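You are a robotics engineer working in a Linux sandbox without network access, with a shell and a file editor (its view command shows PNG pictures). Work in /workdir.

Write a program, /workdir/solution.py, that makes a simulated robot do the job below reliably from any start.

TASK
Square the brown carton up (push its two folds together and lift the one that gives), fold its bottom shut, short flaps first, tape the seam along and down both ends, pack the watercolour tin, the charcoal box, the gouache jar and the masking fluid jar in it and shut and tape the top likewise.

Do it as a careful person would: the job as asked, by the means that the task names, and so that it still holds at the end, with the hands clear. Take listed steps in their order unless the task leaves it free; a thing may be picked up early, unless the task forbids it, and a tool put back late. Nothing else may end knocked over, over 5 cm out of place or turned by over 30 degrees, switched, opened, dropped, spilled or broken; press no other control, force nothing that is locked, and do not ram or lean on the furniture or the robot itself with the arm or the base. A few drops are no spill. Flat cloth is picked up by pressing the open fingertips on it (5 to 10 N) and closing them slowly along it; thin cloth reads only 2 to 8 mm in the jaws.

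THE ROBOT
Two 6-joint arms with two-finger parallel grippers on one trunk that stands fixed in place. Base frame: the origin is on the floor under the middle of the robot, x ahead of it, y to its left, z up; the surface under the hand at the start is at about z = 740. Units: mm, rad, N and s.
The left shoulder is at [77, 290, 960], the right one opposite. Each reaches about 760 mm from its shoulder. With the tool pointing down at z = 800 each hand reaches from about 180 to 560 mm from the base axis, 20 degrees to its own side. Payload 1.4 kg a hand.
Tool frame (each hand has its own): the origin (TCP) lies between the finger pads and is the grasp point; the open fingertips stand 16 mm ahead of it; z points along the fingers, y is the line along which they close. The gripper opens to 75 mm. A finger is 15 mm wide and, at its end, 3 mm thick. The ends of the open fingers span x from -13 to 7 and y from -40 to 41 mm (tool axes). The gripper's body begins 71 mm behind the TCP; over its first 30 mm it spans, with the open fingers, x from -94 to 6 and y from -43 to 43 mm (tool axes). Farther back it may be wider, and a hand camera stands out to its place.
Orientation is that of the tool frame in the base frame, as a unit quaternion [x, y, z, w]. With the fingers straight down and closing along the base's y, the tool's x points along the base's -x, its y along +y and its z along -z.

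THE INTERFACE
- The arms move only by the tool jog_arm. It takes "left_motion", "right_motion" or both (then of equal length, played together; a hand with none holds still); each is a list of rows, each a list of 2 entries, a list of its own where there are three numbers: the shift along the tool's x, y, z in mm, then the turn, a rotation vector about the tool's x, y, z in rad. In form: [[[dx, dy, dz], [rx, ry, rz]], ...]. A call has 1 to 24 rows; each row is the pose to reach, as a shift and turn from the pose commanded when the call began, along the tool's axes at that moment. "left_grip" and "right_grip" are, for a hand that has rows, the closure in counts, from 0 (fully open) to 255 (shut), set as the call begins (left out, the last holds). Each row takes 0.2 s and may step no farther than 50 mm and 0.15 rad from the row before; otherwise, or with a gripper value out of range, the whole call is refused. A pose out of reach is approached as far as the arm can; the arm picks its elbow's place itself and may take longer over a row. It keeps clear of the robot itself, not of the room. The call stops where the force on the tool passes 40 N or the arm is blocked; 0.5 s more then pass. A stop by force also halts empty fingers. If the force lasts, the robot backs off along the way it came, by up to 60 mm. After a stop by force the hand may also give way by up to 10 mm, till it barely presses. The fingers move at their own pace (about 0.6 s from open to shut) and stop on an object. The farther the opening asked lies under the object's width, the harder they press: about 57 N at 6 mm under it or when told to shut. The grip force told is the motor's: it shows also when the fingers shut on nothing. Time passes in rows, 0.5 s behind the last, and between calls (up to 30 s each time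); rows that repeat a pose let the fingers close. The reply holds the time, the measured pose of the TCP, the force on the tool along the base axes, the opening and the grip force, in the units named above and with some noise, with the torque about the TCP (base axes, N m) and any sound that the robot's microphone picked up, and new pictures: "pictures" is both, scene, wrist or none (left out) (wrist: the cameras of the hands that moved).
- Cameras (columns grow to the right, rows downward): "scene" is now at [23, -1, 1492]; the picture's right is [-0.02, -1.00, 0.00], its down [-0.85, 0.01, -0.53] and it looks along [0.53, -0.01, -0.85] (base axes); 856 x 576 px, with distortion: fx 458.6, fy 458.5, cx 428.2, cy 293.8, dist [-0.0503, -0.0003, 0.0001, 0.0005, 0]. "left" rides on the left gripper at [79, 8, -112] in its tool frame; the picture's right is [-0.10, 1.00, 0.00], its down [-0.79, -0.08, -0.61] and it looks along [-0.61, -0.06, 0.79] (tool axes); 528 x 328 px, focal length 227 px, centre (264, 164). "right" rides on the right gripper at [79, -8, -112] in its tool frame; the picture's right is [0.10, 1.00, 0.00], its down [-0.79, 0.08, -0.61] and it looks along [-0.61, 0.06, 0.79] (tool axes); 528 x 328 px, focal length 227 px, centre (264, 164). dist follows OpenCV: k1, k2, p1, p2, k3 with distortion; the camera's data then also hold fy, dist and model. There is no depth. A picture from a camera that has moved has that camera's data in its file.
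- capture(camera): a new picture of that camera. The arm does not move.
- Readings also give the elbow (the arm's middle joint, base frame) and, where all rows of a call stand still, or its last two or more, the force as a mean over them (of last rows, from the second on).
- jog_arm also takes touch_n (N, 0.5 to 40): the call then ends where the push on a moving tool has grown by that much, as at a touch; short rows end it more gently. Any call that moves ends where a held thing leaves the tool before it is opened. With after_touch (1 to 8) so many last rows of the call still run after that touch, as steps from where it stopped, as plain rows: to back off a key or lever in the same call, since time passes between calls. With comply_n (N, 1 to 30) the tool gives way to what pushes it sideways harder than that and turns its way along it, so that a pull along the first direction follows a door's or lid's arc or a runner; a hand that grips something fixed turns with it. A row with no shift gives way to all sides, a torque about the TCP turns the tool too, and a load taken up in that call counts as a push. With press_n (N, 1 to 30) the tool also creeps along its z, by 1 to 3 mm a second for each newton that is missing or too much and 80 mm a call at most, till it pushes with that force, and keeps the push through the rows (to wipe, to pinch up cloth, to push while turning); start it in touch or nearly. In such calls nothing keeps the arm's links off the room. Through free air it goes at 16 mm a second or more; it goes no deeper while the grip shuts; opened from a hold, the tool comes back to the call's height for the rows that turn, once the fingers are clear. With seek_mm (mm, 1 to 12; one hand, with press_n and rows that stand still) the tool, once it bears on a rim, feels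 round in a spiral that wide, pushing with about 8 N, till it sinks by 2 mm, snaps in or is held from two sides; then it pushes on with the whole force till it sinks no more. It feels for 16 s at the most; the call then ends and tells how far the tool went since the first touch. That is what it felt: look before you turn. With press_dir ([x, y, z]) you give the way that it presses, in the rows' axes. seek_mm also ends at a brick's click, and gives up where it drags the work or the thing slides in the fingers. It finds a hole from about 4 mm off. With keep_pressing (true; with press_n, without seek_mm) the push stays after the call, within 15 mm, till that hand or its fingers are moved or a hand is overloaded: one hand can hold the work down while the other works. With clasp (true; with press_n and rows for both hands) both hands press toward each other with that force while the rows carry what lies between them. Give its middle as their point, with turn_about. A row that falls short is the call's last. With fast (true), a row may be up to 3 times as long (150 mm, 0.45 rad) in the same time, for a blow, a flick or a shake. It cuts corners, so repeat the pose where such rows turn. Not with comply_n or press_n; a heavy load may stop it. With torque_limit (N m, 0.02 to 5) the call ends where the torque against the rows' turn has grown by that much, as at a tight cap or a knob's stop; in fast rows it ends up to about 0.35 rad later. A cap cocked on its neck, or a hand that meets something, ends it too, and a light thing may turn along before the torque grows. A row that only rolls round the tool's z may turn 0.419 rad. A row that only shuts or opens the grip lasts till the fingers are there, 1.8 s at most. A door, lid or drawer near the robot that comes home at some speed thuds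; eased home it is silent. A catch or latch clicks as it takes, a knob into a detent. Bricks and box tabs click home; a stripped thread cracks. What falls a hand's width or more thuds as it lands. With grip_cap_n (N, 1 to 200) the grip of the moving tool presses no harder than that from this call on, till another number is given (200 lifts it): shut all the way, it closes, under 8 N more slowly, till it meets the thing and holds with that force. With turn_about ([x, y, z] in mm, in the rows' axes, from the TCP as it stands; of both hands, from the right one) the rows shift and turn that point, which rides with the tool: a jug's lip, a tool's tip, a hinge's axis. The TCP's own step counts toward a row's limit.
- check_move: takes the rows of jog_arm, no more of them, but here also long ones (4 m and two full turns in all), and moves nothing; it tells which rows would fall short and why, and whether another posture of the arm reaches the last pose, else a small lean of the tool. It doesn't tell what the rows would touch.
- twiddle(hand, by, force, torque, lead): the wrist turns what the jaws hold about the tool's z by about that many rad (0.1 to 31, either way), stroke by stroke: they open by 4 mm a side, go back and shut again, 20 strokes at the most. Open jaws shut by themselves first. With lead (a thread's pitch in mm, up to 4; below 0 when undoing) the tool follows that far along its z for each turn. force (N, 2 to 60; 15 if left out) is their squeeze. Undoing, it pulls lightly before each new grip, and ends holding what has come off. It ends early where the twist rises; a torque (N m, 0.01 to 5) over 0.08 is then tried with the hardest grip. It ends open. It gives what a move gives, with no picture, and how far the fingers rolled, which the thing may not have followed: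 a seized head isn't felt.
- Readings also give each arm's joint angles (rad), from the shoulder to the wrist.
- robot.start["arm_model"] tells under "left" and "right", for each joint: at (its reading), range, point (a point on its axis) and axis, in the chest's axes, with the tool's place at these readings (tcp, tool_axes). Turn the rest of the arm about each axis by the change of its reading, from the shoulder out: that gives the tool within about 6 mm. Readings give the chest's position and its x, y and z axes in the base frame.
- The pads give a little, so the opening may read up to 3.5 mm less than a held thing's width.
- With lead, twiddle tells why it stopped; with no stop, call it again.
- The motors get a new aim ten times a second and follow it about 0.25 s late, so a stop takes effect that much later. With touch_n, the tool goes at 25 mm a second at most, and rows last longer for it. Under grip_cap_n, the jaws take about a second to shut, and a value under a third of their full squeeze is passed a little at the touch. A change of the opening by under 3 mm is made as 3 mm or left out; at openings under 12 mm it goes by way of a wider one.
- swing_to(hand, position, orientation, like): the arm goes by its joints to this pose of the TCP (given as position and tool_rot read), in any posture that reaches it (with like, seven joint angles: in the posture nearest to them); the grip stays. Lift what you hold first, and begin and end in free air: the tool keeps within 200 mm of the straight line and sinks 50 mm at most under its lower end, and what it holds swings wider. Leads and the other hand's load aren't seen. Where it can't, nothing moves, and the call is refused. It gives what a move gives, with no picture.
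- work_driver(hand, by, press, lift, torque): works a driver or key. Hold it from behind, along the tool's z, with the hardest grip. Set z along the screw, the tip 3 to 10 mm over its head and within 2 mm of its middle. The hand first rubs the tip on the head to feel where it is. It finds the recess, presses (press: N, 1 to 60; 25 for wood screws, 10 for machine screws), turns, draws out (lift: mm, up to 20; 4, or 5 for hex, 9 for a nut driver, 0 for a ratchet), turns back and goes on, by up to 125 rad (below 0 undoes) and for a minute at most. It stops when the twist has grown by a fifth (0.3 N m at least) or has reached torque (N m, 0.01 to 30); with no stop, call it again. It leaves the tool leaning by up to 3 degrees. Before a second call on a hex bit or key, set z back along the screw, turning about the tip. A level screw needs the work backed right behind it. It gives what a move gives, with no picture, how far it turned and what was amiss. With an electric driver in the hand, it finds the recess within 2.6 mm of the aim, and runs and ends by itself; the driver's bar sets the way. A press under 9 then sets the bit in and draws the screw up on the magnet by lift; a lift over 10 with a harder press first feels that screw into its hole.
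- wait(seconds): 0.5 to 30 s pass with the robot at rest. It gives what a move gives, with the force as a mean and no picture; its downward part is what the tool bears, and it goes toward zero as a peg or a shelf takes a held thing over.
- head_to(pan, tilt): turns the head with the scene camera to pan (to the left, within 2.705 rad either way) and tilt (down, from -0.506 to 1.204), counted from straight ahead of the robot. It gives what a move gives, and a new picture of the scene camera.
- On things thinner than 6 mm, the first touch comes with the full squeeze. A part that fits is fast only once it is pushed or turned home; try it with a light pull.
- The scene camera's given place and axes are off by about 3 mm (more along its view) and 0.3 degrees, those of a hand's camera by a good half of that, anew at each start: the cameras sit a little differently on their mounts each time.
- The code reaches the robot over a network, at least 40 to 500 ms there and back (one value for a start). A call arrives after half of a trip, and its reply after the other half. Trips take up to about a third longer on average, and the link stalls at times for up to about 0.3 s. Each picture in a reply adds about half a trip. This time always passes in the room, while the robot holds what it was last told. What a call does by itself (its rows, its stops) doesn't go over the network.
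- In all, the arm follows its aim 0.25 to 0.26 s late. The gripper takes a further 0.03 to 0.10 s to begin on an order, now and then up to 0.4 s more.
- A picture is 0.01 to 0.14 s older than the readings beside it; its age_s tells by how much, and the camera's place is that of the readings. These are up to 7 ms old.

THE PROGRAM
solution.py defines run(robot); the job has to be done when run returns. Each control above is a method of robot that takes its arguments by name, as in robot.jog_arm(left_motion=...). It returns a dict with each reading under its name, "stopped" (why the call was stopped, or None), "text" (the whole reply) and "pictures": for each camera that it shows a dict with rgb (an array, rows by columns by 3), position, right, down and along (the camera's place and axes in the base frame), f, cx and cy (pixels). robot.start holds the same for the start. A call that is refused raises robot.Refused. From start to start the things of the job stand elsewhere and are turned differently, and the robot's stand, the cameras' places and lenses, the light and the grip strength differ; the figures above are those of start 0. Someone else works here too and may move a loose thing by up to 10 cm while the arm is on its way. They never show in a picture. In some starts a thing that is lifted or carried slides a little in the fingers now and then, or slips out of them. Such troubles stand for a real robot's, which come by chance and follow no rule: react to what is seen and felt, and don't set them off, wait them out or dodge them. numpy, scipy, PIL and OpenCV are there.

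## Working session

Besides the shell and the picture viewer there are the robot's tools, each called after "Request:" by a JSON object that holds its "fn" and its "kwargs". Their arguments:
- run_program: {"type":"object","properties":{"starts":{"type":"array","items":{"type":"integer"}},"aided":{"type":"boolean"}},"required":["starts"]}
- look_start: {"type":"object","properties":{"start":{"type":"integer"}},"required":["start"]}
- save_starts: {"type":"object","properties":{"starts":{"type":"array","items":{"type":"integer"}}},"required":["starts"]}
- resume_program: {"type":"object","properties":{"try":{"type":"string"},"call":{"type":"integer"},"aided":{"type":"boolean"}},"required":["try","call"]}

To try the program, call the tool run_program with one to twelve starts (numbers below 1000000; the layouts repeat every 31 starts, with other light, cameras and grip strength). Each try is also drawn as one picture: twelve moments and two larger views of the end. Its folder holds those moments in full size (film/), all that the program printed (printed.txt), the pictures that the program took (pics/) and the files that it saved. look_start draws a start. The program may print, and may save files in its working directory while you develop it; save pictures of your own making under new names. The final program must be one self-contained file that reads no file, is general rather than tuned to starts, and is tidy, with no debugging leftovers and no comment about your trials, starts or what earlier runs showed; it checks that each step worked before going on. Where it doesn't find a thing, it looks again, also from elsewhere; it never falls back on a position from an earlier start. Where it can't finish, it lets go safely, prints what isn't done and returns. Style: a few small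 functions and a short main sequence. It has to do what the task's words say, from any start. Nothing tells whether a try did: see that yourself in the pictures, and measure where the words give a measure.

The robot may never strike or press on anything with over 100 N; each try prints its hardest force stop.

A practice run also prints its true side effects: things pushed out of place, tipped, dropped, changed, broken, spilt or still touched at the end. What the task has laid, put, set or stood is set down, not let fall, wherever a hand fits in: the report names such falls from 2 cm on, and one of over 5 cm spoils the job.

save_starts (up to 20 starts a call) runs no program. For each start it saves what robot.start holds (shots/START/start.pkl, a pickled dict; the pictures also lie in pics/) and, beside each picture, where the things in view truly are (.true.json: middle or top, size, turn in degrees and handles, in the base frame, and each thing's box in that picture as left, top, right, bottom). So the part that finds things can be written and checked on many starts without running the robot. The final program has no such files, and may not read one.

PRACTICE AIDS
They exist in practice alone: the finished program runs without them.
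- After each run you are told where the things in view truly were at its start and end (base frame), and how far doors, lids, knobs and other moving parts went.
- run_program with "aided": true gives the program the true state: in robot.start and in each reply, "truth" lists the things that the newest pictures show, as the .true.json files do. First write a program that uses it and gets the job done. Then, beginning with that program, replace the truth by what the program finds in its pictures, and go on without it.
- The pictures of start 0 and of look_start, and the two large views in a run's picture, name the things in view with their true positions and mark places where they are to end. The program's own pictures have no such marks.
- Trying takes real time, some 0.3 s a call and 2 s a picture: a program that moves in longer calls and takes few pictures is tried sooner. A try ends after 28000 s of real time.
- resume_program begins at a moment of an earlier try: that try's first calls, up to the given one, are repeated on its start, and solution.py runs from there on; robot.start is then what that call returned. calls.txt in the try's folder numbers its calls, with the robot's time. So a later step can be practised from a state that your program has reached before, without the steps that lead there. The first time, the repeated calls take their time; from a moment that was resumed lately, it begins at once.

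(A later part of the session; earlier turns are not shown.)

```bash
cd /workdir/src; cat d_view.py e_things.py f_find.py
```

```text
# ---------------------------------------------------------------- seeing

def camera_of(picture):
    T = shift(*picture["position"])
    T[:3, :3] = np.column_stack([picture["right"], picture["down"], picture["along"]])
    return T


class View:
    """A picture, with its camera's pose and its colours as seen against the table's."""

    def __init__(self, picture, camera, arms, bare, table_colours):
        self.lens = {key: picture[key] for key in ("f", "fy", "cx", "cy", "dist") if picture.get(key) is not None}
        self.camera = camera
        red, green, blue = np.moveaxis(np.log(cv2.GaussianBlur(np.float32(picture["rgb"]), (0, 0), 0.6) + 6), -1, 0)
        warm, greenish = red - blue, green - (red + blue) / 2
        self.hidden = np.zeros(warm.shape, np.uint8)
        for arm in arms:
            self.hide(*arm.balls(arm.q))
        if len(table_colours) < 6:
            pixels = self.project(bare)
            table_colours.append(self.sample(np.dstack([warm, greenish]), pixels)[self.visible(pixels)])
        table = np.vstack([*table_colours, [0, 0]])
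        tint = np.median(table[table[:, 0] <= np.percentile(table[:, 0], 35)], 0).astype(np.float32)
        warm, greenish, light = warm - tint[0], greenish - tint[1], (red + green + blue) / 3
        light = light - np.median(light)
        self.colours = {"card": np.clip((warm - 0.16) / 0.4, 0, 1) * (greenish > -0.12),
                        "warm": warm,
                        "not blue": np.clip(warm, -0.6, 0.1) / 0.8 + light / 2,
                        "blue": np.clip((-warm - 0.2) / 0.3, 0, 1),
                        "black": np.clip((-light - 0.4) / 0.5, 0, 1) * (np.abs(warm - 0.05) < 0.3),
                        "light": light / 0.9,
                        "paper": light / 0.6 + np.clip(warm, 0, 0.25) / 0.4,
                        "yellow": np.clip((greenish - 0.12) / 0.25, 0, 1),
                        "pink": np.clip((-greenish - 0.04) / 0.12, 0, 1) * (warm < 0.95),
                        "red": np.clip((-greenish - 0.05) / 0.3, 0, 1)}

    def project(self, points, camera=None):
        local = at(inv(self.camera if camera is None else camera), points)
        depth = np.maximum(local[..., 2], 10)
        x, y = np.clip(local[..., 0] / depth, -20, 20), np.clip(local[..., 1] / depth, -20, 20)
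        k1, k2, p1, p2, k3 = self.lens.get("dist", np.zeros(5))
        r = np.minimum(x * x + y * y, 2.5)
        gain = 1 + r * (k1 + r * (k2 + r * k3))
        x, y = x * gain + 2 * p1 * x * y + p2 * (r + 2 * x * x), y * gain + p1 * (r + 2 * y * y) + 2 * p2 * x * y
        f = self.lens["f"]
        return np.stack([self.lens["cx"] + f * x, self.lens["cy"] + self.lens.get("fy", f) * y], -1) - 0.5

    def hide(self, centres, radii):
        around = np.array([(cos(a), sin(a), 0) for a in range(0, 360, 30)])
        for centre, radius in zip(centres, radii):
            sight = centre - self.camera[:3, 3]
            if sight @ self.camera[:3, 2] > radius + 5:
                rim = centre + 1.1 * radius * at(pointing(sight, x=self.camera[:3, 0]), around)
                cv2.fillConvexPoly(self.hidden, cv2.convexHull(np.int32(self.project(rim))), 1)

    @staticmethod
    def sample(image, pixels):
        grid = np.float32(pixels).reshape(len(pixels), -1, 2)
        values = cv2.remap(image, grid, None, cv2.INTER_LINEAR, borderMode=cv2.BORDER_REPLICATE)
        return values.reshape(pixels.shape[:-1] + image.shape[2:])

    def visible(self, pixels):
        inside = ((pixels > 2) & (pixels < np.array(self.hidden.shape[::-1]) - 3)).all(-1)
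        return inside & (self.sample(self.hidden, pixels) == 0)

    def plan_view(self, colour, xs, ys, height):
        """The colour as it lies on a level plane (rows along x), and where that is in sight."""
        points = np.stack(np.broadcast_arrays(xs[:, None], ys[None], height), -1)
        pixels = self.project(points)
        return self.sample(self.colours[colour], pixels), self.visible(pixels)


def outline(view, camera, parts):
    """Places on the silhouette of convex parts: two corners' numbers, a share between them, the outward normal."""
    first, hulls, places = 0, [], []
    for part in parts:
        pixels = np.float32(view.project(part, camera))
        order = cv2.convexHull(pixels, returnPoints=False)[:, 0]
        along = np.roll(pixels[order], -1, 0) - pixels[order]
        lengths = np.linalg.norm(along, axis=1) + 1e-6
        normals = along[:, ::-1] * [1, -1] / lengths[:, None]
        hulls.append((normals, (normals * pixels[order]).sum(1)))
        for i, j, length, normal in zip(order, np.roll(order, -1), lengths, normals):
            count = int(min(length / 5 + (0.6 if len(part) > 8 else 0), 30))
            places += [(first + i, first + j, (k + 0.5) / count, *normal) for k in range(count)]
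        first += len(part)
    places = np.array(places).reshape(-1, 5)
    outside = view.project(points_at(parts, places), camera) + 1.5 * places[:, 3:]
    covered = np.any([(outside @ normals.T < offsets).all(1) for normals, offsets in hulls], 0)
    return places[~covered]


def points_at(parts, places):
    corners, share = np.vstack(parts), places[:, 2:3]
    return corners[places[:, 0].astype(int)] * (1 - share) + corners[places[:, 1].astype(int)] * share


def edges(view, camera, parts, colour, reach):
    """Seek the colour's edge near the silhouette. Gives the places in sight, the edge's pixels and where it shows."""
    places = outline(view, camera, parts)
    pixels = view.project(points_at(parts, places), camera)
    if len(places):
        seen = view.visible(pixels)
        places, pixels = places[seen], pixels[seen]
    if not len(places):
        return places, pixels, np.zeros(0, bool)
    offsets = np.arange(-reach - 2.5, reach + 2.6, 0.5)
    profile = view.sample(view.colours[colour], pixels[:, None] + offsets[:, None] * places[:, None, 3:])
    step = sum(profile[:, 5 - k:-5 - k] - profile[:, 5 + k:profile.shape[1] - 5 + k] for k in (2, 3, 4)) / 3
    offsets = offsets[5:-5]
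    best = (np.minimum(step, 1.5) - 0.3 * np.abs(offsets) / reach).argmax(1)
    weights = np.maximum(step, 0) ** 3 * (np.abs(offsets - offsets[best, None]) <= 2) + 1e-9
    found = pixels + ((weights * offsets).sum(1) / weights.sum(1))[:, None] * places[:, 3:]
    return places, found, (step[np.arange(len(best)), best] > 0.4) & view.visible(found)


def fit(scene, guess, spread, reaches, start=None):
    """Adjust numbers till silhouettes lie on their edges. scene(numbers) lists (view, camera, parts, colour).

    Gives the numbers and, for each entry of the scene, how many places match and how many are in sight."""
    guess, spread = np.array(guess, float), np.array(spread, float)
    numbers, free = np.array(guess if start is None else start), np.flatnonzero(spread)
    for reach in reaches:
        matches = [edges(*entry, reach) for entry in scene(numbers)]

        def misses(values):
            return [((view.project(points_at(parts, places[good]), camera) - found[good]) * places[good, 3:]).sum(1)
                    for (view, camera, parts, _), (places, found, good) in zip(scene(values), matches)]

        miss = np.concatenate(misses(numbers))
        slopes = np.array([np.concatenate(misses(numbers + 0.01 * spread[i] * (np.arange(len(guess)) == i))) - miss
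                           for i in free]).T / 0.01
        change = np.zeros(len(free))
        for scale in np.geomspace(reach, max(0.7, reach / 8), 6):
            weighted = slopes.T * 0.25 / (1 + ((miss + slopes @ change) / scale) ** 2)
            change = np.linalg.solve(weighted @ slopes + np.eye(len(free)),
                                     -weighted @ miss - (numbers - guess)[free] / spread[free])
        numbers[free] += change * spread[free]
    return numbers, [((np.abs(m) < 2).sum(), len(match[0])) for m, match in zip(misses(numbers), matches)]


def table_edges(view):
    """The x of the table's front edge and the y of its left edge."""
    def first_line(xs, ys, axis):
        maps = [view.plan_view(colour, xs, ys, TABLE)[0] for colour in ("light", "paper")]
        steps = sum(np.abs(np.take(m, range(3, m.shape[axis]), axis) - np.take(m, range(m.shape[axis] - 3), axis))
                    for m in maps)
        lines = np.percentile(steps, 35, axis=1 - axis)
        first = np.argmax(lines > 0.12 + 2 * np.median(lines[:20]))
        return (xs, ys)[axis][first + 2 + lines[first:first + 4].argmax()]

    front = first_line(np.arange(440, 130, -2.0), np.arange(-640, 90, 5.0), 0)
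    return front, first_line(np.arange(front + 20, front + 560, 5.0), np.arange(60, 480, 2.0), 1)


def clutter_edge(view, front, start):
    """The y, to the right of a start, at which the wooden things on the table begin."""
    ys = np.arange(start, start - 200, -4.0)
    wood = view.plan_view("card", np.arange(front + 60, front + 380, 4.0), ys, TABLE)[0] > 0.5
    return ys[np.argmax(np.r_[wood.mean(0)[:-1] > 0.12, True])]


def search(view, thing, yaws, low, high):
    """Slide and turn the thing's silhouette between two corners on the table; gives the best x, y and yaw."""
    eye, cell = view.camera[:3, 3], thing.blur / 2
    state = thing.state.copy()
    level = np.vstack(thing.parts(state))[:, 2].mean()
    stencils = []
    for state[2] in yaws:
        stencils.append([((eye + (p - eye) * ((level - eye[2]) / (p[:, 2:] - eye[2])))[:, :2] - state[:2]) / cell
                         for p in thing.parts(state)])
    half = int(min(max(np.abs(np.vstack(s)).max() for s in stencils), 200)) + 6
    xs, ys = (np.arange(a - half * cell, b + (half + 1) * cell, cell) for a, b in zip(low, high))
    image, seen = view.plan_view(thing.colour, xs, ys, level)
    filled = cv2.GaussianBlur(image * seen, (0, 0), 4) / (cv2.GaussianBlur(np.float32(seen), (0, 0), 4) + 1e-3)
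    image = np.where(seen, image, filled)
    best = []
    for yaw, polygons in zip(yaws, stencils):
        mask = np.zeros((2 * half + 1,) * 2, np.float32)
        for polygon in polygons:
            cv2.fillConvexPoly(mask, cv2.convexHull(np.int32((polygon[:, ::-1] + half) * 16)), 1, shift=4)
        mask -= cv2.GaussianBlur(mask, (0, 0), 2)
        score = cv2.matchTemplate(image, mask / np.abs(mask).sum(), cv2.TM_CCORR)
        i, j = np.unravel_index(score.argmax(), score.shape)
        best.append((score[i, j], xs[i + half], ys[j + half], yaw))
    return max(best)[1:]


# ---------------------------------------------------------------- the things on the table

def ring(x, y, z, radius):
    return np.array([(x + radius * cos(a), y + radius * sin(a), z) for a in range(0, 360, 20)])


def patch(xs, ys, z):
    return np.array([(x, y, z) for x in xs for y in ys], float)


class Thing:
    """Something on the table: its state begins with x, y and yaw; its marks are convex parts of one colour."""

    def __init__(self, name, colour, marks, blocks, period, blur):
        self.name, self.colour, self.marks, self.blocks = name, colour, marks, blocks
        self.period, self.blur = period, blur
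        self.state, self.level = np.array([450.0, -100, 0]), 0

    @property
    def spread(self):
        return 20, 20, 10 * bool(self.period)

    @property
    def frame(self):
        return up(spot(*self.state[:3]), self.level)

    def expect(self, frame):
        self.state = np.r_[frame[:2, 3], yaw_of(frame), self.state[3:]]

    def parts(self, state):
        return [at(up(spot(*state[:3]), self.level), mark) for mark in self.marks]

    def boxes(self):
        return [Box(self.frame, *block) for block in self.blocks]


def block(length, width, height):
    return (-length / 2, length / 2), (-width / 2, width / 2), (0, height)


class Item(Thing):
    """A thing to pack; its length lies along its x. Each of its stances, the proper one first, gives its size, the
    colour and the shape that it is known by, and its period, which an upright jar has none of."""

    def __init__(self, name, *stances):
        super().__init__(name, None, [], [], 0, 4)
        self.stances, self.weight, self.cap, self.hue = stances, 0.8, 22, stances[-1][1]
        self.lie(0)

    def lie(self, stance):
        (length, width, height), self.colour, mark, self.period = self.stances[stance]
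        self.length, self.width, self.height, self.middle = length, width, height, (0, 0, height / 2)
        self.marks, self.blocks = [mark], [block(length, width, height)]
        self.rim = patch(np.linspace(-length / 2, length / 2, 5), (-width / 2, width / 2), 5)
        self.bulk = [(x * (length - width) / 2, 0, height / 2, 0.6 * width) for x in (-1, 0, 1)]

    def ways_to_hold(self):
        """Where fingers may take it: the way they come from, the place along it, and a twist and a tilt."""
        if self.period:
            places, twists = (0,) + (-20, 20, -38, 38) * (self.length > 90), (0, -14, 14) + (-28, 28) * (self.width < 40)
            return [(Rz(azimuth) @ shift(along), abs(along) / 40, twist, tilt) for azimuth in (0, 180)
                    for along in places for twist in twists for tilt in (0, -12, 12)]
        return [(Rz(azimuth), 0, 0, tilt) for azimuth in range(0, 360, 15) for tilt in (0, -12, 12)]


def flat_item(name, size, colour, label, label_colour):
    """A flat box with a label on top. It may also lie on its face or stand on its edge."""
    length, width, height = size
    return Item(name, (size, label_colour, patch(*block(*label, 0)[:2], height), 180),
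                *((size, colour, Box(np.eye(4), *block(*size)).corners(), 180) for size in (size, (length, height, width))))


def jar(name, width, colour):
    """A jar with a coloured lid. It may also lie on its side."""
    lid = np.vstack([ring(0, 0, z, 21.3) for z in (28.5, 42)])
    return Item(name, ((width, width, 42), colour, lid, 0),
                ((42, width, width), colour, at(shift(-21, 0, width / 2) @ Ry(90), lid), 360))


class Gun(Thing):
    """The tape gun. It lies on its side, with the handle toward its -x."""

    ROLLER = np.array([141.5, -50.5, 29])

    def __init__(self):
        handle = Box(np.eye(4), (-151, -24), (-27, -8.5), (11.5, 42.5))
        blocks = ((-20, 92), (-46, 64), (0, 58)), ((-153, -20), (-29, -6), (0, 46)), ((60, 155), (-64, -15), (0, 58))
        super().__init__("tape gun", "red", [ring(36.3, 9.3, 52.5, 36), handle.corners()], blocks, 360, 8)
        self.width, self.height, self.weight, self.middle, self.cap = 22.5, 39, 3.2, (20, 0, 29), 200
        self.bulk = [(36 + x, 9 + y, 29, 36) for x in (-20, 20) for y in (-20, 20)]
        self.bulk += [(125, -42, 29, 34), (-60, -17, 27, 20), (-135, -17, 27, 20)]

    def ways_to_hold(self):
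        return [(shift(-72, -17.5), 0, 0, 0), (shift(-52, -17.5), 0.3, 0, 0)]


class Carton(Thing):
    """State: x, y, yaw and its shape. That is the angle between its walls; how far the flaps at its near or upper end
    are folded in (the short ones at +y and -y, the long one at +x or on top, the other long one); and the quarter
    turns that it has been tipped: 0 it lies, 1 its bottom is up, 2 it lies taped, 3 it stands on its bottom."""

    LENGTH, WIDTH, FLAP, BOARD = 200, 140, 70, 3.6

    def __init__(self):
        super().__init__("carton", "card", [], [], 180, 10)
        self.state = np.array([450.0, -200, 0, 2, 0, 0, 0, 0, 0])

    def middle(self, state):
        """The height of the walls' middle."""
        return {1: 121, 3: 53}.get(state[8], self.WIDTH / 2 * sin(state[3]) + self.BOARD)

    @property
    def top(self):
        """A frame in the middle of the standing carton's upper end, as high as that is when shut."""
        return up(self.frame, self.middle(self.state) + 53)

    def panels(self, state):
        """Walls and flaps. Lying, the tube's axis is the carton's x; standing, its z."""
        side = self.WIDTH * np.array([-cos(state[3]), sin(state[3])])
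        b = -(side + [self.LENGTH, 0]) / 2
        a, c, d = b + [self.LENGTH, 0], b + side, -b
        walls = (a, d, 47, state[4]), (c, b, 47, state[5]), (d, c, 51, state[6]), (b, a, 51, state[7])
        half, panels = self.BOARD / 2, []
        for start, end, hinge, fold in walls:
            length = np.linalg.norm(end - start)
            wall = shift(0, *start) @ Rx(np.degrees(np.arctan2(*(end - start)[::-1]))) @ shift(z=-half)
            flap = (0, self.FLAP), (2, length - 2), (-half, half)
            panels += [(wall, (-hinge, hinge), (0, length), (-half, half)),
                       (wall @ shift(-hinge) @ Ry(180 + fold), *flap),
                       (wall @ shift(hinge) @ Ry(-90 * (state[8] > 1)), *flap)]
        frame = spot(*state[:3]) @ shift(z=self.middle(state)) @ Ry(state[8] % 2 * 90)
        return [Box(frame @ T, *extent) for T, *extent in panels]

    def parts(self, state):
        return [panel.corners() for panel in self.panels(state)]

    def boxes(self):
        return self.panels(self.state)


def the_things():
    things = (Carton(), Gun(), flat_item("watercolour tin", (115, 50, 22), "blue", (105, 39.5), "not blue"),
              flat_item("charcoal box", (110, 36, 26), "black", (100, 28.5), "light"),
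              jar("gouache jar", 45, "yellow"), jar("masking fluid jar", 41, "pink"))
    return {thing.name: thing for thing in things}


ITEMS = "watercolour tin", "charcoal box", "gouache jar", "masking fluid jar"


# ---------------------------------------------------------------- finding things

def match(views, thing, guess, spread):
    """Fit a thing to the views; gives its state and the share of its outline that matches."""
    state, counts = fit(lambda x: [(view, view.camera, thing.parts(x), thing.colour) for view in views],
                        guess, np.pad(spread, (0, len(guess) - len(spread))), (12, 8, 5, 3, 3))
    matched, seen = np.sum(counts, 0)
    whole = len(outline(views[0], views[0].camera, thing.parts(state)))
    return state, matched / max(seen, 0.4 * whole, 8)


def sight(rig, name, views, spread=None, reach=130):
    """Update a thing from the views: where it should be, or else within reach of there. Tells how well it matches."""
    thing = rig.things[name]
    spread = thing.spread if spread is None else spread
    state, share = match(views, thing, thing.state, spread) if name in rig.known else (None, 0)
    if share < 0.8 and reach:
        low = np.maximum(thing.state[:2] - reach, (rig.front, -760))
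        high = np.minimum(thing.state[:2] + reach, (rig.front + 470, rig.left_edge - 10))
        yaws = thing.state[2] + (np.arange(-thing.period / 2, thing.period / 2, 4) if thing.period else np.zeros(1))
        guess = np.r_[search(views[0], thing, yaws, low, high), thing.state[3:]]
        state, share = max((state, share), match(views, thing, guess, spread), key=lambda result: result[1])
    others = [rig.things[other] for other in rig.known & set(ITEMS) if other != name]
    if share < 0.62 or name in ITEMS and any(np.hypot(*(state[:2] - other.state[:2])) < 25 for other in others):
        return 0
    thing.state = state
    rig.known.add(name)
    return share


def judge(rig, *shapes):
    """Find the carton, and tell which of the shapes fits it best; the first is the likeliest."""
    rig.stand_aside()
    carton, view, place, results = rig.carton, rig.look(), rig.carton.state[:3], []
    for shape in shapes:
        carton.state = np.r_[place, shape]
        share = sight(rig, "carton", [view], (20, 20, 10, 6 * (shape[0] > 10)), reach=250)
        results.append((share * (1 if results else 1.04), carton.state))
        spy(rig, "judge", (share, *carton.state))
    best = int(np.argmax([share for share, _ in results]))
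    share, carton.state = results[best]
    if not share:
        find(rig, "carton")
    return best


def find(rig, name, spread=None):
    """Look for a thing: from the head, then with the arms out of the way, then from the hands."""
    if not sight(rig, name, [rig.look()], spread):
        rig.stand_aside()
        if not sight(rig, name, [rig.look()], spread, reach=600):
            middle = np.r_[rig.things[name].state[:2], TABLE]
            for arm in rig.arms:
                for posture in outlooks(rig, arm, middle, 2):
                    rig.travel({arm: posture})
                    if sight(rig, name, [rig.look(arm)], spread, reach=300):
                        return rig.things[name]
                rig.travel({arm: ASIDE})
            rig.known -= {name} & set(ITEMS)
            raise Trouble(f"the {name} can't be found")
    return rig.things[name]


def approach(rig, name, choose, grips=None, spread=None):
    """Go to the poses that choose() gives first, and look from there; starts anew if the thing has moved."""
    thing = rig.things[name]
    for _ in range(4):
        choice = choose()
        before = thing.frame
        widths = grips if isinstance(grips, dict) else {arm: grips for arm in choice[0] if grips is not None}
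        rig.travel(choice[0], widths, hold=2)
        views = [rig.look(arm) for arm, goal in choice[0].items() if goal is not ASIDE] + [rig.look()]
        seen = sight(rig, name, views, spread, reach=0)
        if not seen:
            find(rig, name, spread)
        if near(before, thing.frame, 12, 0.15):
            if not seen:
                rig.travel(choice[0])
            return choice
        spy(rig, "moved", (name, apart(before, thing.frame)))
    raise Trouble(f"the {name} doesn't stay where it is seen")


def outlooks(rig, arm, middle, count):
    """Postures, as unlike as can be, in which the hand's camera looks at a point from its own side."""
    random, found = np.random.default_rng(1), []
    for distance in np.linspace(270, 720, 2500):
        way = heading(random.uniform(-110, 30) * arm.side, random.uniform(35, 88))
        eye = shift(*(middle - way * distance)) @ pointing(way, x=np.cross(UP, way))
        T = eye @ Rz(random.uniform(-100, 100)) @ Rx(-8) @ inv(arm.camera)
        if arm.slack(T) > 0.2 and 850 < T[2, 3] < 1080:
            found.append(arm.solve(T))
    found = np.array(found)
    centres, radii = arm.balls(found)
    own_side = (arm.side * (centres[..., 1] - np.clip(middle[1], -120, 0)) - radii).min(-1) > 15
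    found = found[own_side & (arm.clearance(found, rig.boxes()) > 45)][:90]
    chosen = list(found[:1])
    while 0 < len(chosen) < count:
        chosen.append(found[np.linalg.norm(found[:, None] - chosen, axis=2).min(1).argmax()])
    order = [arm.q]
    while chosen:
        order.append(chosen.pop(int(np.linalg.norm(chosen - order[-1], axis=1).argmin())))
    return order[1:]


def face_carton(view, carton):
    """Turn the flat carton's frame so that its +y points to the fold next to the slits in its upper side."""
    def brightness(y):
        strips = [[(x, y + dy, 11) for x in (-105, -90, -75, -60, 60, 75, 90, 105)] for dy in range(-8, 9)]
        return view.sample(view.colours["light"], view.project(at(carton.frame, strips))).mean(1).min()

    carton.state[2] = wrap(carton.state[2] + 180 * (brightness(-33) < brightness(33)))


def survey(rig):
    """Find the table, the leaflet that stands on it, and the things of the job."""
    rig.stand_aside()
    rig.call("head_to", pan=-0.08, tilt=1.0)
    view = rig.look()
    rig.front, rig.left_edge = table_edges(view)
    leaflet = Thing("leaflet", "paper", [np.vstack([patch([0], (-210, 210), 0), patch([150], (-210, 210), 265)])], [], 360, 10)
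    leaflet.state[:2] = rig.front + 400, -200
    sheet = spot(*search(view, leaflet, np.arange(-24, 25, 2), (rig.front + 300, -450), (rig.front + 520, 0)))
    rig.fixed.append(Box(sheet @ Ry(29.5), (-4, 200), (-215, 215), (-10, 310)))
    rig.back = at(sheet, patch([0], (-210, 210), 0))[:, 0].min()
    rig.gun.state[1] = -500
    for name in rig.things:
        if not sight(rig, name, [view], reach=450):
            find(rig, name)
    face_carton(view, rig.carton)
    rig.gun_home = rig.gun.frame
    clutter = clutter_edge(view, rig.front, rig.gun_home[1, 3] - 135)
    rig.fixed.append(Box(np.eye(4), (rig.front + 85, 1200), (-1500, clutter + 15), (0, 930)))
    rig.work = spot(max(410, rig.front + 70), np.clip(rig.gun_home[1, 3] + 420, -125, -40))
    return view


def calibrate(rig, head_view):
    """Fit the arms' joint offsets and the cameras' mounts to views of the things from many postures."""
    middle, shots = np.r_[rig.carton.state[:2], TABLE], []
    for postures in zip(*(outlooks(rig, arm, middle, 6) for arm in rig.arms)):
        rig.travel(dict(zip(rig.arms, postures)), hold=4)
        shots += [(rig.look(arm), arm, arm.q) for arm in rig.arms]
    things = list(rig.things.values())

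    def nudge(x):
        return shift(*x[:3]) @ turn(x[3:])

    def own(x, arm):
        return np.split(x[6:21] if arm is rig.left else x[21:36], (6, 9))

    def scene(x, count):
        cameras = [(head_view, head_view.camera @ nudge(x[:6]))]
        for view, arm, q in shots:
            offset, base, mount = own(x, arm)
            cameras.append((view, shift(*base) @ links(arm.side, q + offset)[-1] @ arm.camera @ nudge(mount)))
        parts = [thing.parts(np.r_[x[36 + 3 * i:39 + 3 * i], thing.state[3:]]) for i, thing in enumerate(things[:count])]
        return [(view, camera, p, thing.colour) for view, camera in cameras for p, thing in zip(parts, things)]

    arm_spread = [0.012, 0.012, 0.015, 0.04, 0.03, 0.05, 10, 4, 3] + [1.5] * 3 + [0.003] * 3
    guess = np.concatenate([np.zeros(36)] + [thing.state[:3] for thing in things])
    spread = np.concatenate([[3, 3, 4] + [0.005] * 3, arm_spread, arm_spread] + [thing.spread for thing in things])
    x, _ = fit(lambda x: scene(x, 1), guess, spread * (np.arange(len(guess)) < 39), (40, 28, 18, 10, 6))
    x, counts = fit(lambda x: scene(x, len(things)), guess, spread, (8, 5, 3, 3), x)
    matched, seen = np.sum(counts[::len(things)], 0)
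    if matched < 0.8 * seen:
        raise Trouble("the views of the hands and the head don't agree")
    rig.head = rig.head @ nudge(x[:6])
    for arm in rig.arms:
        arm.offset, base, mount = own(x, arm)
        arm.base, arm.camera = shift(*base), arm.camera @ nudge(mount)
        arm.goal = arm.frames(arm.want)[-1]
    rig.fixed[1].span[0, 1] = 165 + max(0, *(arm.base[0, 3] for arm in rig.arms))
    for i, thing in enumerate(things):
        thing.state[:3] = x[36 + 3 * i:39 + 3 * i]
```

```bash
cd /workdir/src; cat g_items.py h_square.py i_turn.py
```

```text
# ---------------------------------------------------------------- picking and placing

PITCHES = -15, 0, 12, 24, 34, 42, 48, 52, 56, 60


def lowest(arm, T, width):
    """How far the fingertips, and how far the rest of the hand, reach below the TCP."""
    tips = Box(T, (-13, 7), (-width / 2 - 3, width / 2 + 3), (15, 16))
    rest = [Box(T, (-62, 7), (-width / 2 - 25, width / 2 + 25), (-71, -58)), Box(T, (-94, 6), (-43, 43), (-88, -71)),
            Box(T, (77, 103), (8 * arm.side - 13, 8 * arm.side + 13), (-133, -107))]
    return T[2, 3] - tips.corners()[:, 2].min(), T[2, 3] - min(box.corners()[:, 2].min() for box in rest)


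def grasps(arm, thing):
    """Ways to take a thing, the plainest first: their cost, and the tool's pose in the thing's frame as it shuts
    and once it has shut."""
    found = []
    for (place, cost, twist, tilt), pitch in itertools.product(thing.ways_to_hold(), PITCHES):
        hand = Ry(-pitch) @ pointing(-UP, x=-X)
        turned = place @ Rz(twist) @ hand @ Rx(tilt)
        tips, rest = lowest(arm, turned, 75)
        height = max(tips + 4, rest + 5, thing.height - 14)
        if height - lowest(arm, turned, -thing.width)[0] < thing.height - 12:
            cost += abs(pitch) / 40 + abs(twist) / 12 + abs(tilt) / 10
            found.append((cost, up(turned, height), up(place @ hand, height)))
    return sorted(found, key=lambda way: way[0])


def hover(T, height=60):
    return up(T @ shift(z=-0.4 * height), 0.7 * height)


def room(rig, arm, T, name, width=75):
    """How far the open hand keeps from all but the named thing, at a pose and above it; negative if out of reach."""
    poses = T, hover(T)
    if min(map(arm.slack, poses)) < 0.07 or any(near(P, B, 30, 0.3) for B in arm.barred for P in poses):
        return -99
    width, arm.width = arm.width, width
    gap = arm.clearance(np.array([arm.solve(P) for P in poses]), rig.boxes(but=[name])[1:]).min()
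    arm.width = width
    return gap


def free_places(rig, name, keep_off=()):
    """Places for an item that are clear of all else and of the given boxes, with their cost: the near and roomy ones
    first, and those along the table's left edge where room has to be kept."""
    item = rig.things[name]
    places = np.mgrid[rig.front + 30:660:16, rig.left_edge - 30:-150:-12, -180:180:22.5].reshape(3, -1).T
    places = places[np.abs(places[:, 2]) < (135 if item.period else 91)]
    rims = np.array([at(spot(x, y, item.state[2] + yaw), item.rim) for x, y, yaw in places])
    gaps = [box.distance(rims).min(1) - 3 * (box in keep_off) for box in [*rig.boxes(but=[name])[1:], *keep_off]]
    margin = np.minimum(rims[..., 0] - rig.front, rig.left_edge - rims[..., 1]).min(1)
    cost = np.hypot(*(places[:, :2] - item.state[:2]).T) / 200 + np.abs(places[:, 2]) / 150
    cost += np.maximum(places[:, 0] - 520, 0) / 100 - np.interp(np.min(gaps, 0), (11, 22, 45), (0, 1.2, 2))
    cost += bool(keep_off) * (rig.left_edge - rims[..., 1].min(1)) / 80
    return [(cost[i], spot(*places[i, :2], item.state[2] + places[i, 2]))
            for i in np.argsort(cost) if margin[i] > 7 and min(gap[i] for gap in gaps) > 11]


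def best_move(rig, name, places):
    """The hand, the grasp and the one of the places that make the plainest and roomiest move; None if there is none."""
    item, best = rig.things[name], (np.inf, None)
    for arm in rig.arms:
        ways = [(cost - min(gap, 12) / 8, shut, held) for cost, shut, held in grasps(arm, item)
                if (gap := room(rig, arm, item.frame @ shut, name)) > -1]
        for cost, shut, held in sorted(ways, key=lambda way: way[0])[:60]:
            for price, place in places[:600]:
                if cost + price - 1.5 > best[0] - 0.1:
                    break
                gap = room(rig, arm, place @ held, name)
                if gap > -1 and cost + price - min(gap, 12) / 8 < best[0]:
                    best = cost + price - min(gap, 12) / 8, (arm, shut, held, place)
    return best[1]


def holds(arm):
    return abs(arm.width - arm.held.width + 1) < 6


def check_hold(arm):
    if not holds(arm):
        raise Trouble(f"the {arm.held.name} isn't in the fingers")


def pick(rig, arm, name, shut, held):
    """From above a thing: go down, shut the fingers on it and lift it."""
    T = rig.things[name].frame @ shut
    rig.move({arm: hover(T, 30)}, settle=1)
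    rig.move({arm: T}, step=10)
    if not near(arm.pose, T, 18, 0.12):
        arm.barred.append(T)
        raise Trouble(f"the fingers don't get round the {name}")
    rig.grip({arm: 0}, rig.things[name].cap)
    arm.held, arm.grasp = rig.things[name], held
    check_hold(arm)
    rig.known.discard(name)
    rig.move({arm: hover(T, 35)}, step=15)


def put(rig, arm, place):
    """Carry the held thing to a place on the table and set it down."""
    thing, T = arm.held, place @ arm.grasp
    rig.travel({arm: hover(T, 35)}, settle=1)
    check_hold(arm)
    rig.move({arm: T}, step=10)
    arm.held = None
    thing.expect(place)
    rig.known.add(thing.name)
    rig.move({arm: up(T, -1.5)})
    rig.grip({arm: 75})
    rig.move({arm: hover(T)})


def handy_places(rig, name):
    """Free places at which the left hand takes an item with ease."""
    def cost(place):
        way = place[:2, 3] - (60, 300)
        askew = wrap(yaw_of(place) - np.degrees(np.arctan2(*way[::-1])), 180) if rig.things[name].period else 0
        return abs(askew) / 30 + abs(np.hypot(*way) - 440) / 60

    return sorted(((price + cost(place), place) for price, place in free_places(rig, name)), key=lambda entry: entry[0])


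def move_thing(rig, name, places, relay=True):
    """Put a thing in one of the places that places() lists; gives where it was taken from."""
    def choose():
        move = best_move(rig, name, places())
        if not move and relay and name in ITEMS:
            bring_near(rig, name)
            move = best_move(rig, name, places())
        if not move:
            raise Trouble(f"no hand can move the {name}")
        return {move[0]: hover(thing.frame @ move[1]), rig.other(move[0]): ASIDE}, *move

    thing = rig.things[name]
    _, arm, shut, held, place = approach(rig, name, choose, 75)
    origin = thing.frame
    pick(rig, arm, name, shut, held)
    put(rig, arm, place)
    return origin


def items_in(rig, zone, margin):
    """The items that lie in a zone, from left to right."""
    items = [rig.things[name] for name in ITEMS if name in rig.known]
    return [item.name for item in sorted(items, key=lambda item: -item.state[1])
            if min(box.distance(at(item.frame, item.rim)).min() for box in zone) < margin]


def bring_near(rig, name):
    """Carry an item to where it is easy to take; if need be, clear the way to it and turn it first."""
    def stuck():
        return not best_move(rig, name, handy_places(rig, name))

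    x, y, _ = rig.things[name].state
    lane = [Box(spot(x, y, np.degrees(np.arctan2(y - 300, x - 60))), (-200, 30), (-85, 85), (0, 99))]
    for other in items_in(rig, lane, 0):
        if other != name and stuck() and best_move(rig, other, free_places(rig, other, lane)):
            move_thing(rig, other, lambda: free_places(rig, other, lane), relay=False)
    if stuck():
        shove(rig, name, (-38, 38), 11)
        find(rig, name)
    move_thing(rig, name, lambda: handy_places(rig, name), relay=False)


def clear(rig, zone, margin):
    for _ in range(8):
        names = items_in(rig, zone, margin)
        if not names:
            return
        attempt(rig, move_thing, names[0], lambda: free_places(rig, names[0], zone))
    raise Trouble("the items can't be cleared out of the way")


def touching(rig, arm, name, point, frames, rolls=(0,), width=75):
    """The tool's pose, in a thing's frame, for the fingertips to stay at a point of it all along its way;
    None if there is none."""
    halfway = frames[len(frames) // 2]
    x, y, _ = at(halfway, point)
    outward = np.degrees(np.arctan2(y - 300 * arm.side, x - 60)) - yaw_of(halfway)
    for pitch, swerve, roll in itertools.product((15, 25, 35, 43, 50, 56, 62), (0, -20, 20, -40, 40), rolls):
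        T = shift(*point) @ Rz(outward + swerve) @ Ry(-pitch) @ lean(0, 0) @ Rz(roll) @ shift(3 if roll else -7, 0, -16)
        if T[2, 3] > lowest(arm, T, width)[1] + 4 and all(room(rig, arm, F @ T, name, width) > 0 for F in frames):
            return T
    return None


def drag(rig, name, poses, frames, force):
    """From above: set the fingertips down with this force, and slide a thing with them through the frames."""
    start = rig.things[name].frame
    rig.move({arm: up(start @ T, 3) for arm, T in poses.items()}, step=15, settle=1)
    rig.move({arm: start @ T for arm, T in poses.items()}, dict.fromkeys(poses, -force * UP), hold=2)
    rig.move({arm: [F @ T for F in frames] for arm, T in poses.items()}, step=14, angle=0.06, settle=1)
    rig.relax({arm: hover(frames[-1] @ T) for arm, T in poses.items()})


def shove(rig, name, places, height):
    """Push on the side of a flat item, at one of the places along it: at an end to turn it, high up to lay it flat."""
    item = rig.things[name]
    hand = rig.left if item.state[1] > -60 else rig.right

    def choose():
        shoulder = at(inv(item.frame), (60, 300 * hand.side, 0))
        side = np.sign(shoulder[1])
        frames = [item.frame @ shift(y=-side * way) for way in np.linspace(0, 60, 5)]
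        for along in sorted(places, key=lambda along: along * shoulder[0]):
            T = touching(rig, hand, name, (along, side * (item.width / 2 + 14), height), frames, (90, -90), 0)
            if T is not None:
                return {hand: hover(item.frame @ T), rig.other(hand): ASIDE}, {hand: T}, frames
        raise Trouble(f"no hand gets at the {name}")

    if item.length < 90:
        raise Trouble(f"no hand reaches the {name}")
    drag(rig, name, *approach(rig, name, choose, 0)[1:], 0)


def shows_in_carton(rig, name):
    """Look into the open carton with the right hand; tells whether the item's colour shows in it."""
    rig.travel({rig.right: rig.carton.frame @ shift(0, -50, 205) @ Rz(90) @ pointing(-UP, x=-X), rig.left: ASIDE})
    view = rig.look(rig.right)
    inside = view.project(at(rig.carton.frame, patch(range(-62, 63, 2), range(-92, 93, 2), 30)))
    shown = (view.sample(view.colours[rig.things[name].hue], inside) > 0.7) & view.visible(inside)
    spy(rig, "packed", shown.sum())
    return shown.sum() > 60


def best_stance(rig, name, views, reach):
    """Seek an item in each of the views, in each way that it can lie; tells whether it is found."""
    item, results = rig.things[name], []
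    place = item.state
    for stance, first in itertools.product(range(len(item.stances)), range(len(views))):
        item.lie(stance)
        item.state = place
        rig.known.discard(name)
        share = sight(rig, name, views[first:] + views[:first], reach=reach)
        results.append((share * (1 if stance else 1.2), stance, item.state))
    share, stance, item.state = max(results, key=lambda result: result[0])
    spy(rig, "stance", (name, [round(r[0], 2) for r in results], stance, item.state))
    item.lie(stance)
    rig.known = rig.known | {name} if share else rig.known - {name}
    return share > 0


def recover(rig, name):
    """Find an item that has slipped from the fingers, and lay it flat if it stands on its edge."""
    item = rig.things[name]
    if rig.carton.state[8] == 3 and apart(item.frame, rig.carton.frame)[0] < 220 and shows_in_carton(rig, name):
        item.level = 8
        return
    for _ in range(3):
        rig.stand_aside()
        views = [rig.look()]
        best_stance(rig, name, views, 300)
        hand = rig.left if item.state[1] > -120 else rig.right
        for posture in outlooks(rig, hand, np.r_[item.state[:2], TABLE], 2):
            rig.travel({hand: posture}, hold=3)
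            views.append(rig.look(hand))
        if not best_stance(rig, name, views, 120):
            raise Trouble(f"the {name} is lost")
        if item.height < item.width + 5:
            return
        shove(rig, name, (0, -25, 25), item.height - 12)
    raise Trouble(f"the {name} can't be laid flat")


def refresh(rig):
    """Look whether anything on the table has moved, and for whatever has slipped from the fingers."""
    view = rig.look()
    loose = [name for name in ("tape gun", *ITEMS) if not rig.things[name].level]
    for name in loose:
        if name in rig.known or name not in ITEMS:
            sight(rig, name, [view])
    for name in loose:
        if name not in rig.known and name in ITEMS:
            recover(rig, name)


# ---------------------------------------------------------------- squaring the carton up

def flat_way(rig):
    """The frames that the flat carton passes as it is slid, and then turned, to where both hands reach its folds."""
    now = rig.carton.frame
    depth = max(121 * cos(a) + 172 * abs(sin(a)) for a in np.linspace(0, yaw_of(now), 7))
    middle = min(rig.work[0, 3], rig.back - depth - 20), np.clip(rig.gun_home[1, 3] + 370, -230, -85)
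    slid, turned = spot(*middle, yaw_of(now)), spot(*middle)
    return [blend(A, B, s) for A, B in ((now, slid), (slid, turned)) for s in np.linspace(0, 1, 7)]


def work_zone(rig):
    """The room that the standing carton takes as it is turned, and the far corner that it will put out of reach."""
    corner = Box(np.eye(4), (690, 1000), (-400, 0), (0, 999))
    return [Box(rig.work @ Rz(yaw), (-75, 75), (-105, 105), (0, 240)) for yaw in (-15, 0, 20, 40, 60, 80)] + [corner]


def flat_zone(rig):
    """The room that the flat carton takes on its way, and the left hand at its fold."""
    way = flat_way(rig)
    return [Box(F, (-121, 121), (-172, 172), (0, 15)) for F in way] + [Box(way[-1], (-10, 100), (0, 280), (0, 99))]


def place_flat(rig):
    """Clear the items away and slide the flat carton into place: with both hands, where the left one reaches it."""
    def choose():
        frames = [F for F in flat_way(rig) if abs(wrap(yaw_of(F) - rig.carton.state[2])) < 45]
        halfway = inv(blend(frames[0], frames[-1], 0.5))[:3, :3]
        poses = {arm: touching(rig, arm, "carton", halfway @ (-10, 95 * arm.side, 11), frames) for arm in rig.arms}
        if any(T is None for T in poses.values()):
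            frames = frames[:7]
            poses = {rig.right: touching(rig, rig.right, "carton", (0, 0, 11), frames)}
        if poses[rig.right] is None:
            raise Trouble("no hand can slide the carton")
        return {arm: hover(frames[0] @ poses[arm]) if arm in poses else ASIDE for arm in rig.arms}, poses, frames

    for _ in range(6):
        clear(rig, work_zone(rig) + flat_zone(rig), 10)
        if near(rig.carton.frame, flat_way(rig)[-1], 15, 0.13):
            return
        _, poses, frames = approach(rig, "carton", choose, 75)
        drag(rig, "carton", poses, frames, 6)
        rig.carton.expect(frames[-1])
        find(rig, "carton")
    raise Trouble("the flat carton can't be slid into place")


def feel_table(rig, poses):
    """Touch the table with the shut fingertips, and correct the arms' heights by it."""
    rig.move(poses, step=12)
    rig.move({arm: up(T, 730 - at(T, TIP)[2]) for arm, T in poses.items()}, step=5, hold=2)
    for arm in poses:
        arm.base = up(arm.base, TABLE - at(arm.pose, patch((-13, 7), (-3, 3), 16))[:, 2].min())
        arm.goal = arm.frames(arm.want)[-1]


def open_up(rig):
    """Push the two folds together, lift the right one, and bend the walls past square so that they spring back to it.

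    A fold gives only when pushed on its seam. With one finger on the table, each hand's upper finger is just that high."""
    carton, left, right = rig.carton, rig.left, rig.right
    edge = {left: (0, -3, 16), right: (0, 6.5, 16)}

    def finger(arm, y, z, tilt):
        return fingertip(carton.frame, (0, y, z), Rx(-arm.side * tilt) @ pointing(-UP, y=Y), edge[arm])

    def at_folds(gap, height=0):
        return {left: finger(left, 170.5 + gap, 3 + height, 30), right: finger(right, -170.5 - gap, 8.5 + height, 40)}

    def on_wall(angle, radius, gap):
        inward, height = arc(angle - 90, radius, gap)
        return finger(right, inward - 30, height + 3.6, 40)

    def squeeze(angle, force, down):
        diagonal = carton.frame[:3, :3] @ unit([0, 200 + 140 * cos(angle), -140 * sin(angle)])
        return {left: -max(force - 6, 0.6 * force) * diagonal * (1, 1, 0) - down * UP,
                right: force * diagonal - 2 * UP * (angle == 0)}

    def shear(*stages):
        for angle, force, radius, gap, tilt in stages:
            rig.move({left: finger(left, 170.5, 6 * sin(tilt), tilt), right: on_wall(angle, radius, gap)},
                     squeeze(angle, force, 5 + force / 5), step=8)
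            spy(rig, "square", angle)
        return np.linalg.norm(at(left.pose, edge[left]) - at(right.pose, edge[right]))

    approach(rig, "carton", lambda: [at_folds(15, 55)], {left: 0, right: 7})
    feel_table(rig, at_folds(15, 8))
    rig.move(at_folds(15, 8), step=12)
    rig.move(at_folds(9, 1), step=5, settle=1)
    rig.move(at_folds(0), squeeze(0, 3, 1), step=5)
    rig.move(at_folds(0), squeeze(0, 3, 10))
    rig.move(at_folds(0), squeeze(0, 24, 10))
    flat = shear((7, 28, 140, 0, 30))
    if shear((13, 24, 140, 0, 30), (20, 17, 140, 0, 30), (30, 12, 140, 0, 30), (42, 9, 140, 0, 30)) > flat - 3:
        shear((7, 10, 140, 0, 30))
        rig.relax(at_folds(15, 8), step=8)
        raise Trouble("the folds don't give")
    shear((60, 6, 140, 0, 30), (80, 4, 138, 1, 36), (95, 2, 135, 2, 45), (110, 1.5, 130, 2, 52), (120, 1, 124, 2, 54))
    rig.relax({left: [finger(left, 205, 40, 54), finger(left, 280, 180, 50)]})
    rig.move({right: [on_wall(angle, 118, 2) for angle in (130, 140, 150)]}, step=10, hold=2)
    spy(rig, "square", 150)
    rig.relax({right: [finger(right, y, z, 40) for y, z in ((45, 112), (15, 147), (-20, 187))]}, step=15)
    carton.expect(carton.frame @ shift(y=72))


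def square_up(rig):
    for _ in range(3):
        shape = judge(rig, *((angle, 0, 0, 0, 0, 0) for angle in (2, 85, 60, 40, 22)))
        if rig.carton.state[3] > 72:
            return
        if shape:
            break
        place_flat(rig)
        open_up(rig)
    raise Trouble("the carton isn't square")


# ---------------------------------------------------------------- moving the carton between both hands

def clasping(rig, frame, pitches, toes, gap=0):
    """Both hands with their fingers aslant on the end walls, on either side of a frame's origin."""
    poses = {}
    for arm, pitch, toe in zip(rig.arms, pitches, toes):
        along = heading(0, pitch)
        hand = pointing(sin(toe) * along - arm.side * cos(toe) * Y, x=np.cross(Y, along))
        contact = -1, -9 * np.sign(hand[:3, 1] @ along), 14
        poses[arm] = arm.eased(fingertip(frame, (0, arm.side * (103 + gap), 0), hand, contact))
    return poses


def above(rig, frame, pitches, toes):
    """Both hands clear of the end walls and looking at them."""
    return clasping(rig, up(frame, 60), np.where(np.greater(pitches, 90), 60, pitches), np.add(toes, 10), 40)


def standing_clasp(rig, frame, lift=0):
    """The frame between the fingertips, and the hands' pitches and toes, that hold the standing carton at a frame."""
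    turned = np.clip(yaw_of(frame) / 55, 0, 1)
    pitches = 45 + (40 if rig.carton.state[8] == 3 else 15) * turned, 40 - 12 * turned
    return up(frame, rig.carton.top[2, 3] - TABLE - 37 + lift), pitches, (50 + 8 * turned,) * 2


def carry(rig, way, force):
    """Clasp the carton and move it. way() lists the frames between the fingertips, with the hands' pitches and toes."""
    def squeeze(frame):
        return rig.both(lambda side: -side * force * frame[:3, 1])

    clear(rig, work_zone(rig), 0)
    approach(rig, "carton", lambda: [above(rig, *way()[0])], 12)
    stages = way()
    rig.move(clasping(rig, *stages[0], 14), settle=1)
    rig.move(clasping(rig, *stages[0]), step=5, hold=0)
    rig.move(clasping(rig, *stages[0]), squeeze(stages[0][0]), hold=2)
    for stage in stages[1:]:
        rig.move(clasping(rig, *stage), squeeze(stage[0]), step=12, hold=0)
        spy(rig, "carry", 0)
        if np.linalg.norm(at(rig.left.pose, TIP) - at(rig.right.pose, TIP)) < 180:
            raise Trouble("the carton has slipped from between the hands")
    rig.relax(clasping(rig, *stages[-1], 25), step=12)
    rig.move(above(rig, *stages[-1]))


def tip_over(rig, turns):
    """Give the carton a quarter turn away from the robot, and set it down at the work place."""
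    carton = rig.carton

    def way():
        corners = at(inv(carton.frame), np.vstack(carton.parts(carton.state)))
        pivot = corners[:, 2].max() - 37
        end = rig.work @ shift(pivot - carton.middle(carton.state))
        stages = [(0, 0)] + [(angle, 14 + angle / 6) for angle in range(0, 91, 15)] + [(90, -3)]
        return [(up(blend(carton.frame, end, angle / 90), lift - at(Ry(angle), corners - pivot * UP)[:, 2].min()),
                 [24 + angle * 74 / 90] * 2, (48, 48)) for angle, lift in stages]

    shapes = [(88, 0, 0, 0, 0, turns), (88, *[90 * (turns == 2)] * 4, turns - 1)]
    for _ in range(3):
        if judge(rig, *shapes) == 0:
            return
        carry(rig, way, 10)
        carton.expect(rig.work)
    raise Trouble("the carton can't be tipped over")


def swivel(rig, yaw):
    """Slide the standing carton to the work place, turned by this angle."""
    carton, goal = rig.carton, rig.work @ Rz(yaw)

    def way():
        stages = [(0, 0)] + [(share, 4) for share in np.linspace(0, 1, 6)[1:]] + [(1, -1)]
        return [standing_clasp(rig, blend(carton.frame, goal, share), lift) for share, lift in stages]

    for _ in range(3):
        if near(carton.frame, goal, 22, 0.14):
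            return
        carry(rig, way, 7.5)
        carton.expect(goal)
        find(rig, "carton")
    raise Trouble("the carton can't be turned")


def lead_by_flap(rig, place):
    """Slide and turn the open carton with the right hand, by its near long flap."""
    carton, hand, goal = rig.carton, rig.right, place(rig)

    def pinch(frame):
        inward, height = arc(carton.state[7], 54, 0)
        return frame @ shift(inward - 72, 0, carton.top[2, 3] - TABLE + height) @ lean(0, 25, x=-Y)

    for _ in range(3):
        if near(carton.frame, goal, 22, 0.14):
            return
        approach(rig, "carton", lambda: [{hand: up(pinch(carton.frame), 65), rig.left: ASIDE}], 50)
        rig.move({hand: pinch(carton.frame)}, step=15)
        rig.grip({hand: 0})
        if not 1 < hand.width < 8:
            raise Trouble("the fingers missed the flap")
        rig.move({hand: [pinch(blend(carton.frame, goal, s)) for s in np.linspace(0, 1, 8)]}, step=14, angle=0.07, settle=1)
        rig.grip({hand: 50})
        rig.move({hand: up(pinch(goal), 65)})
        carton.expect(goal)
        find(rig, "carton")
    raise Trouble("the carton can't be slid into place")
```

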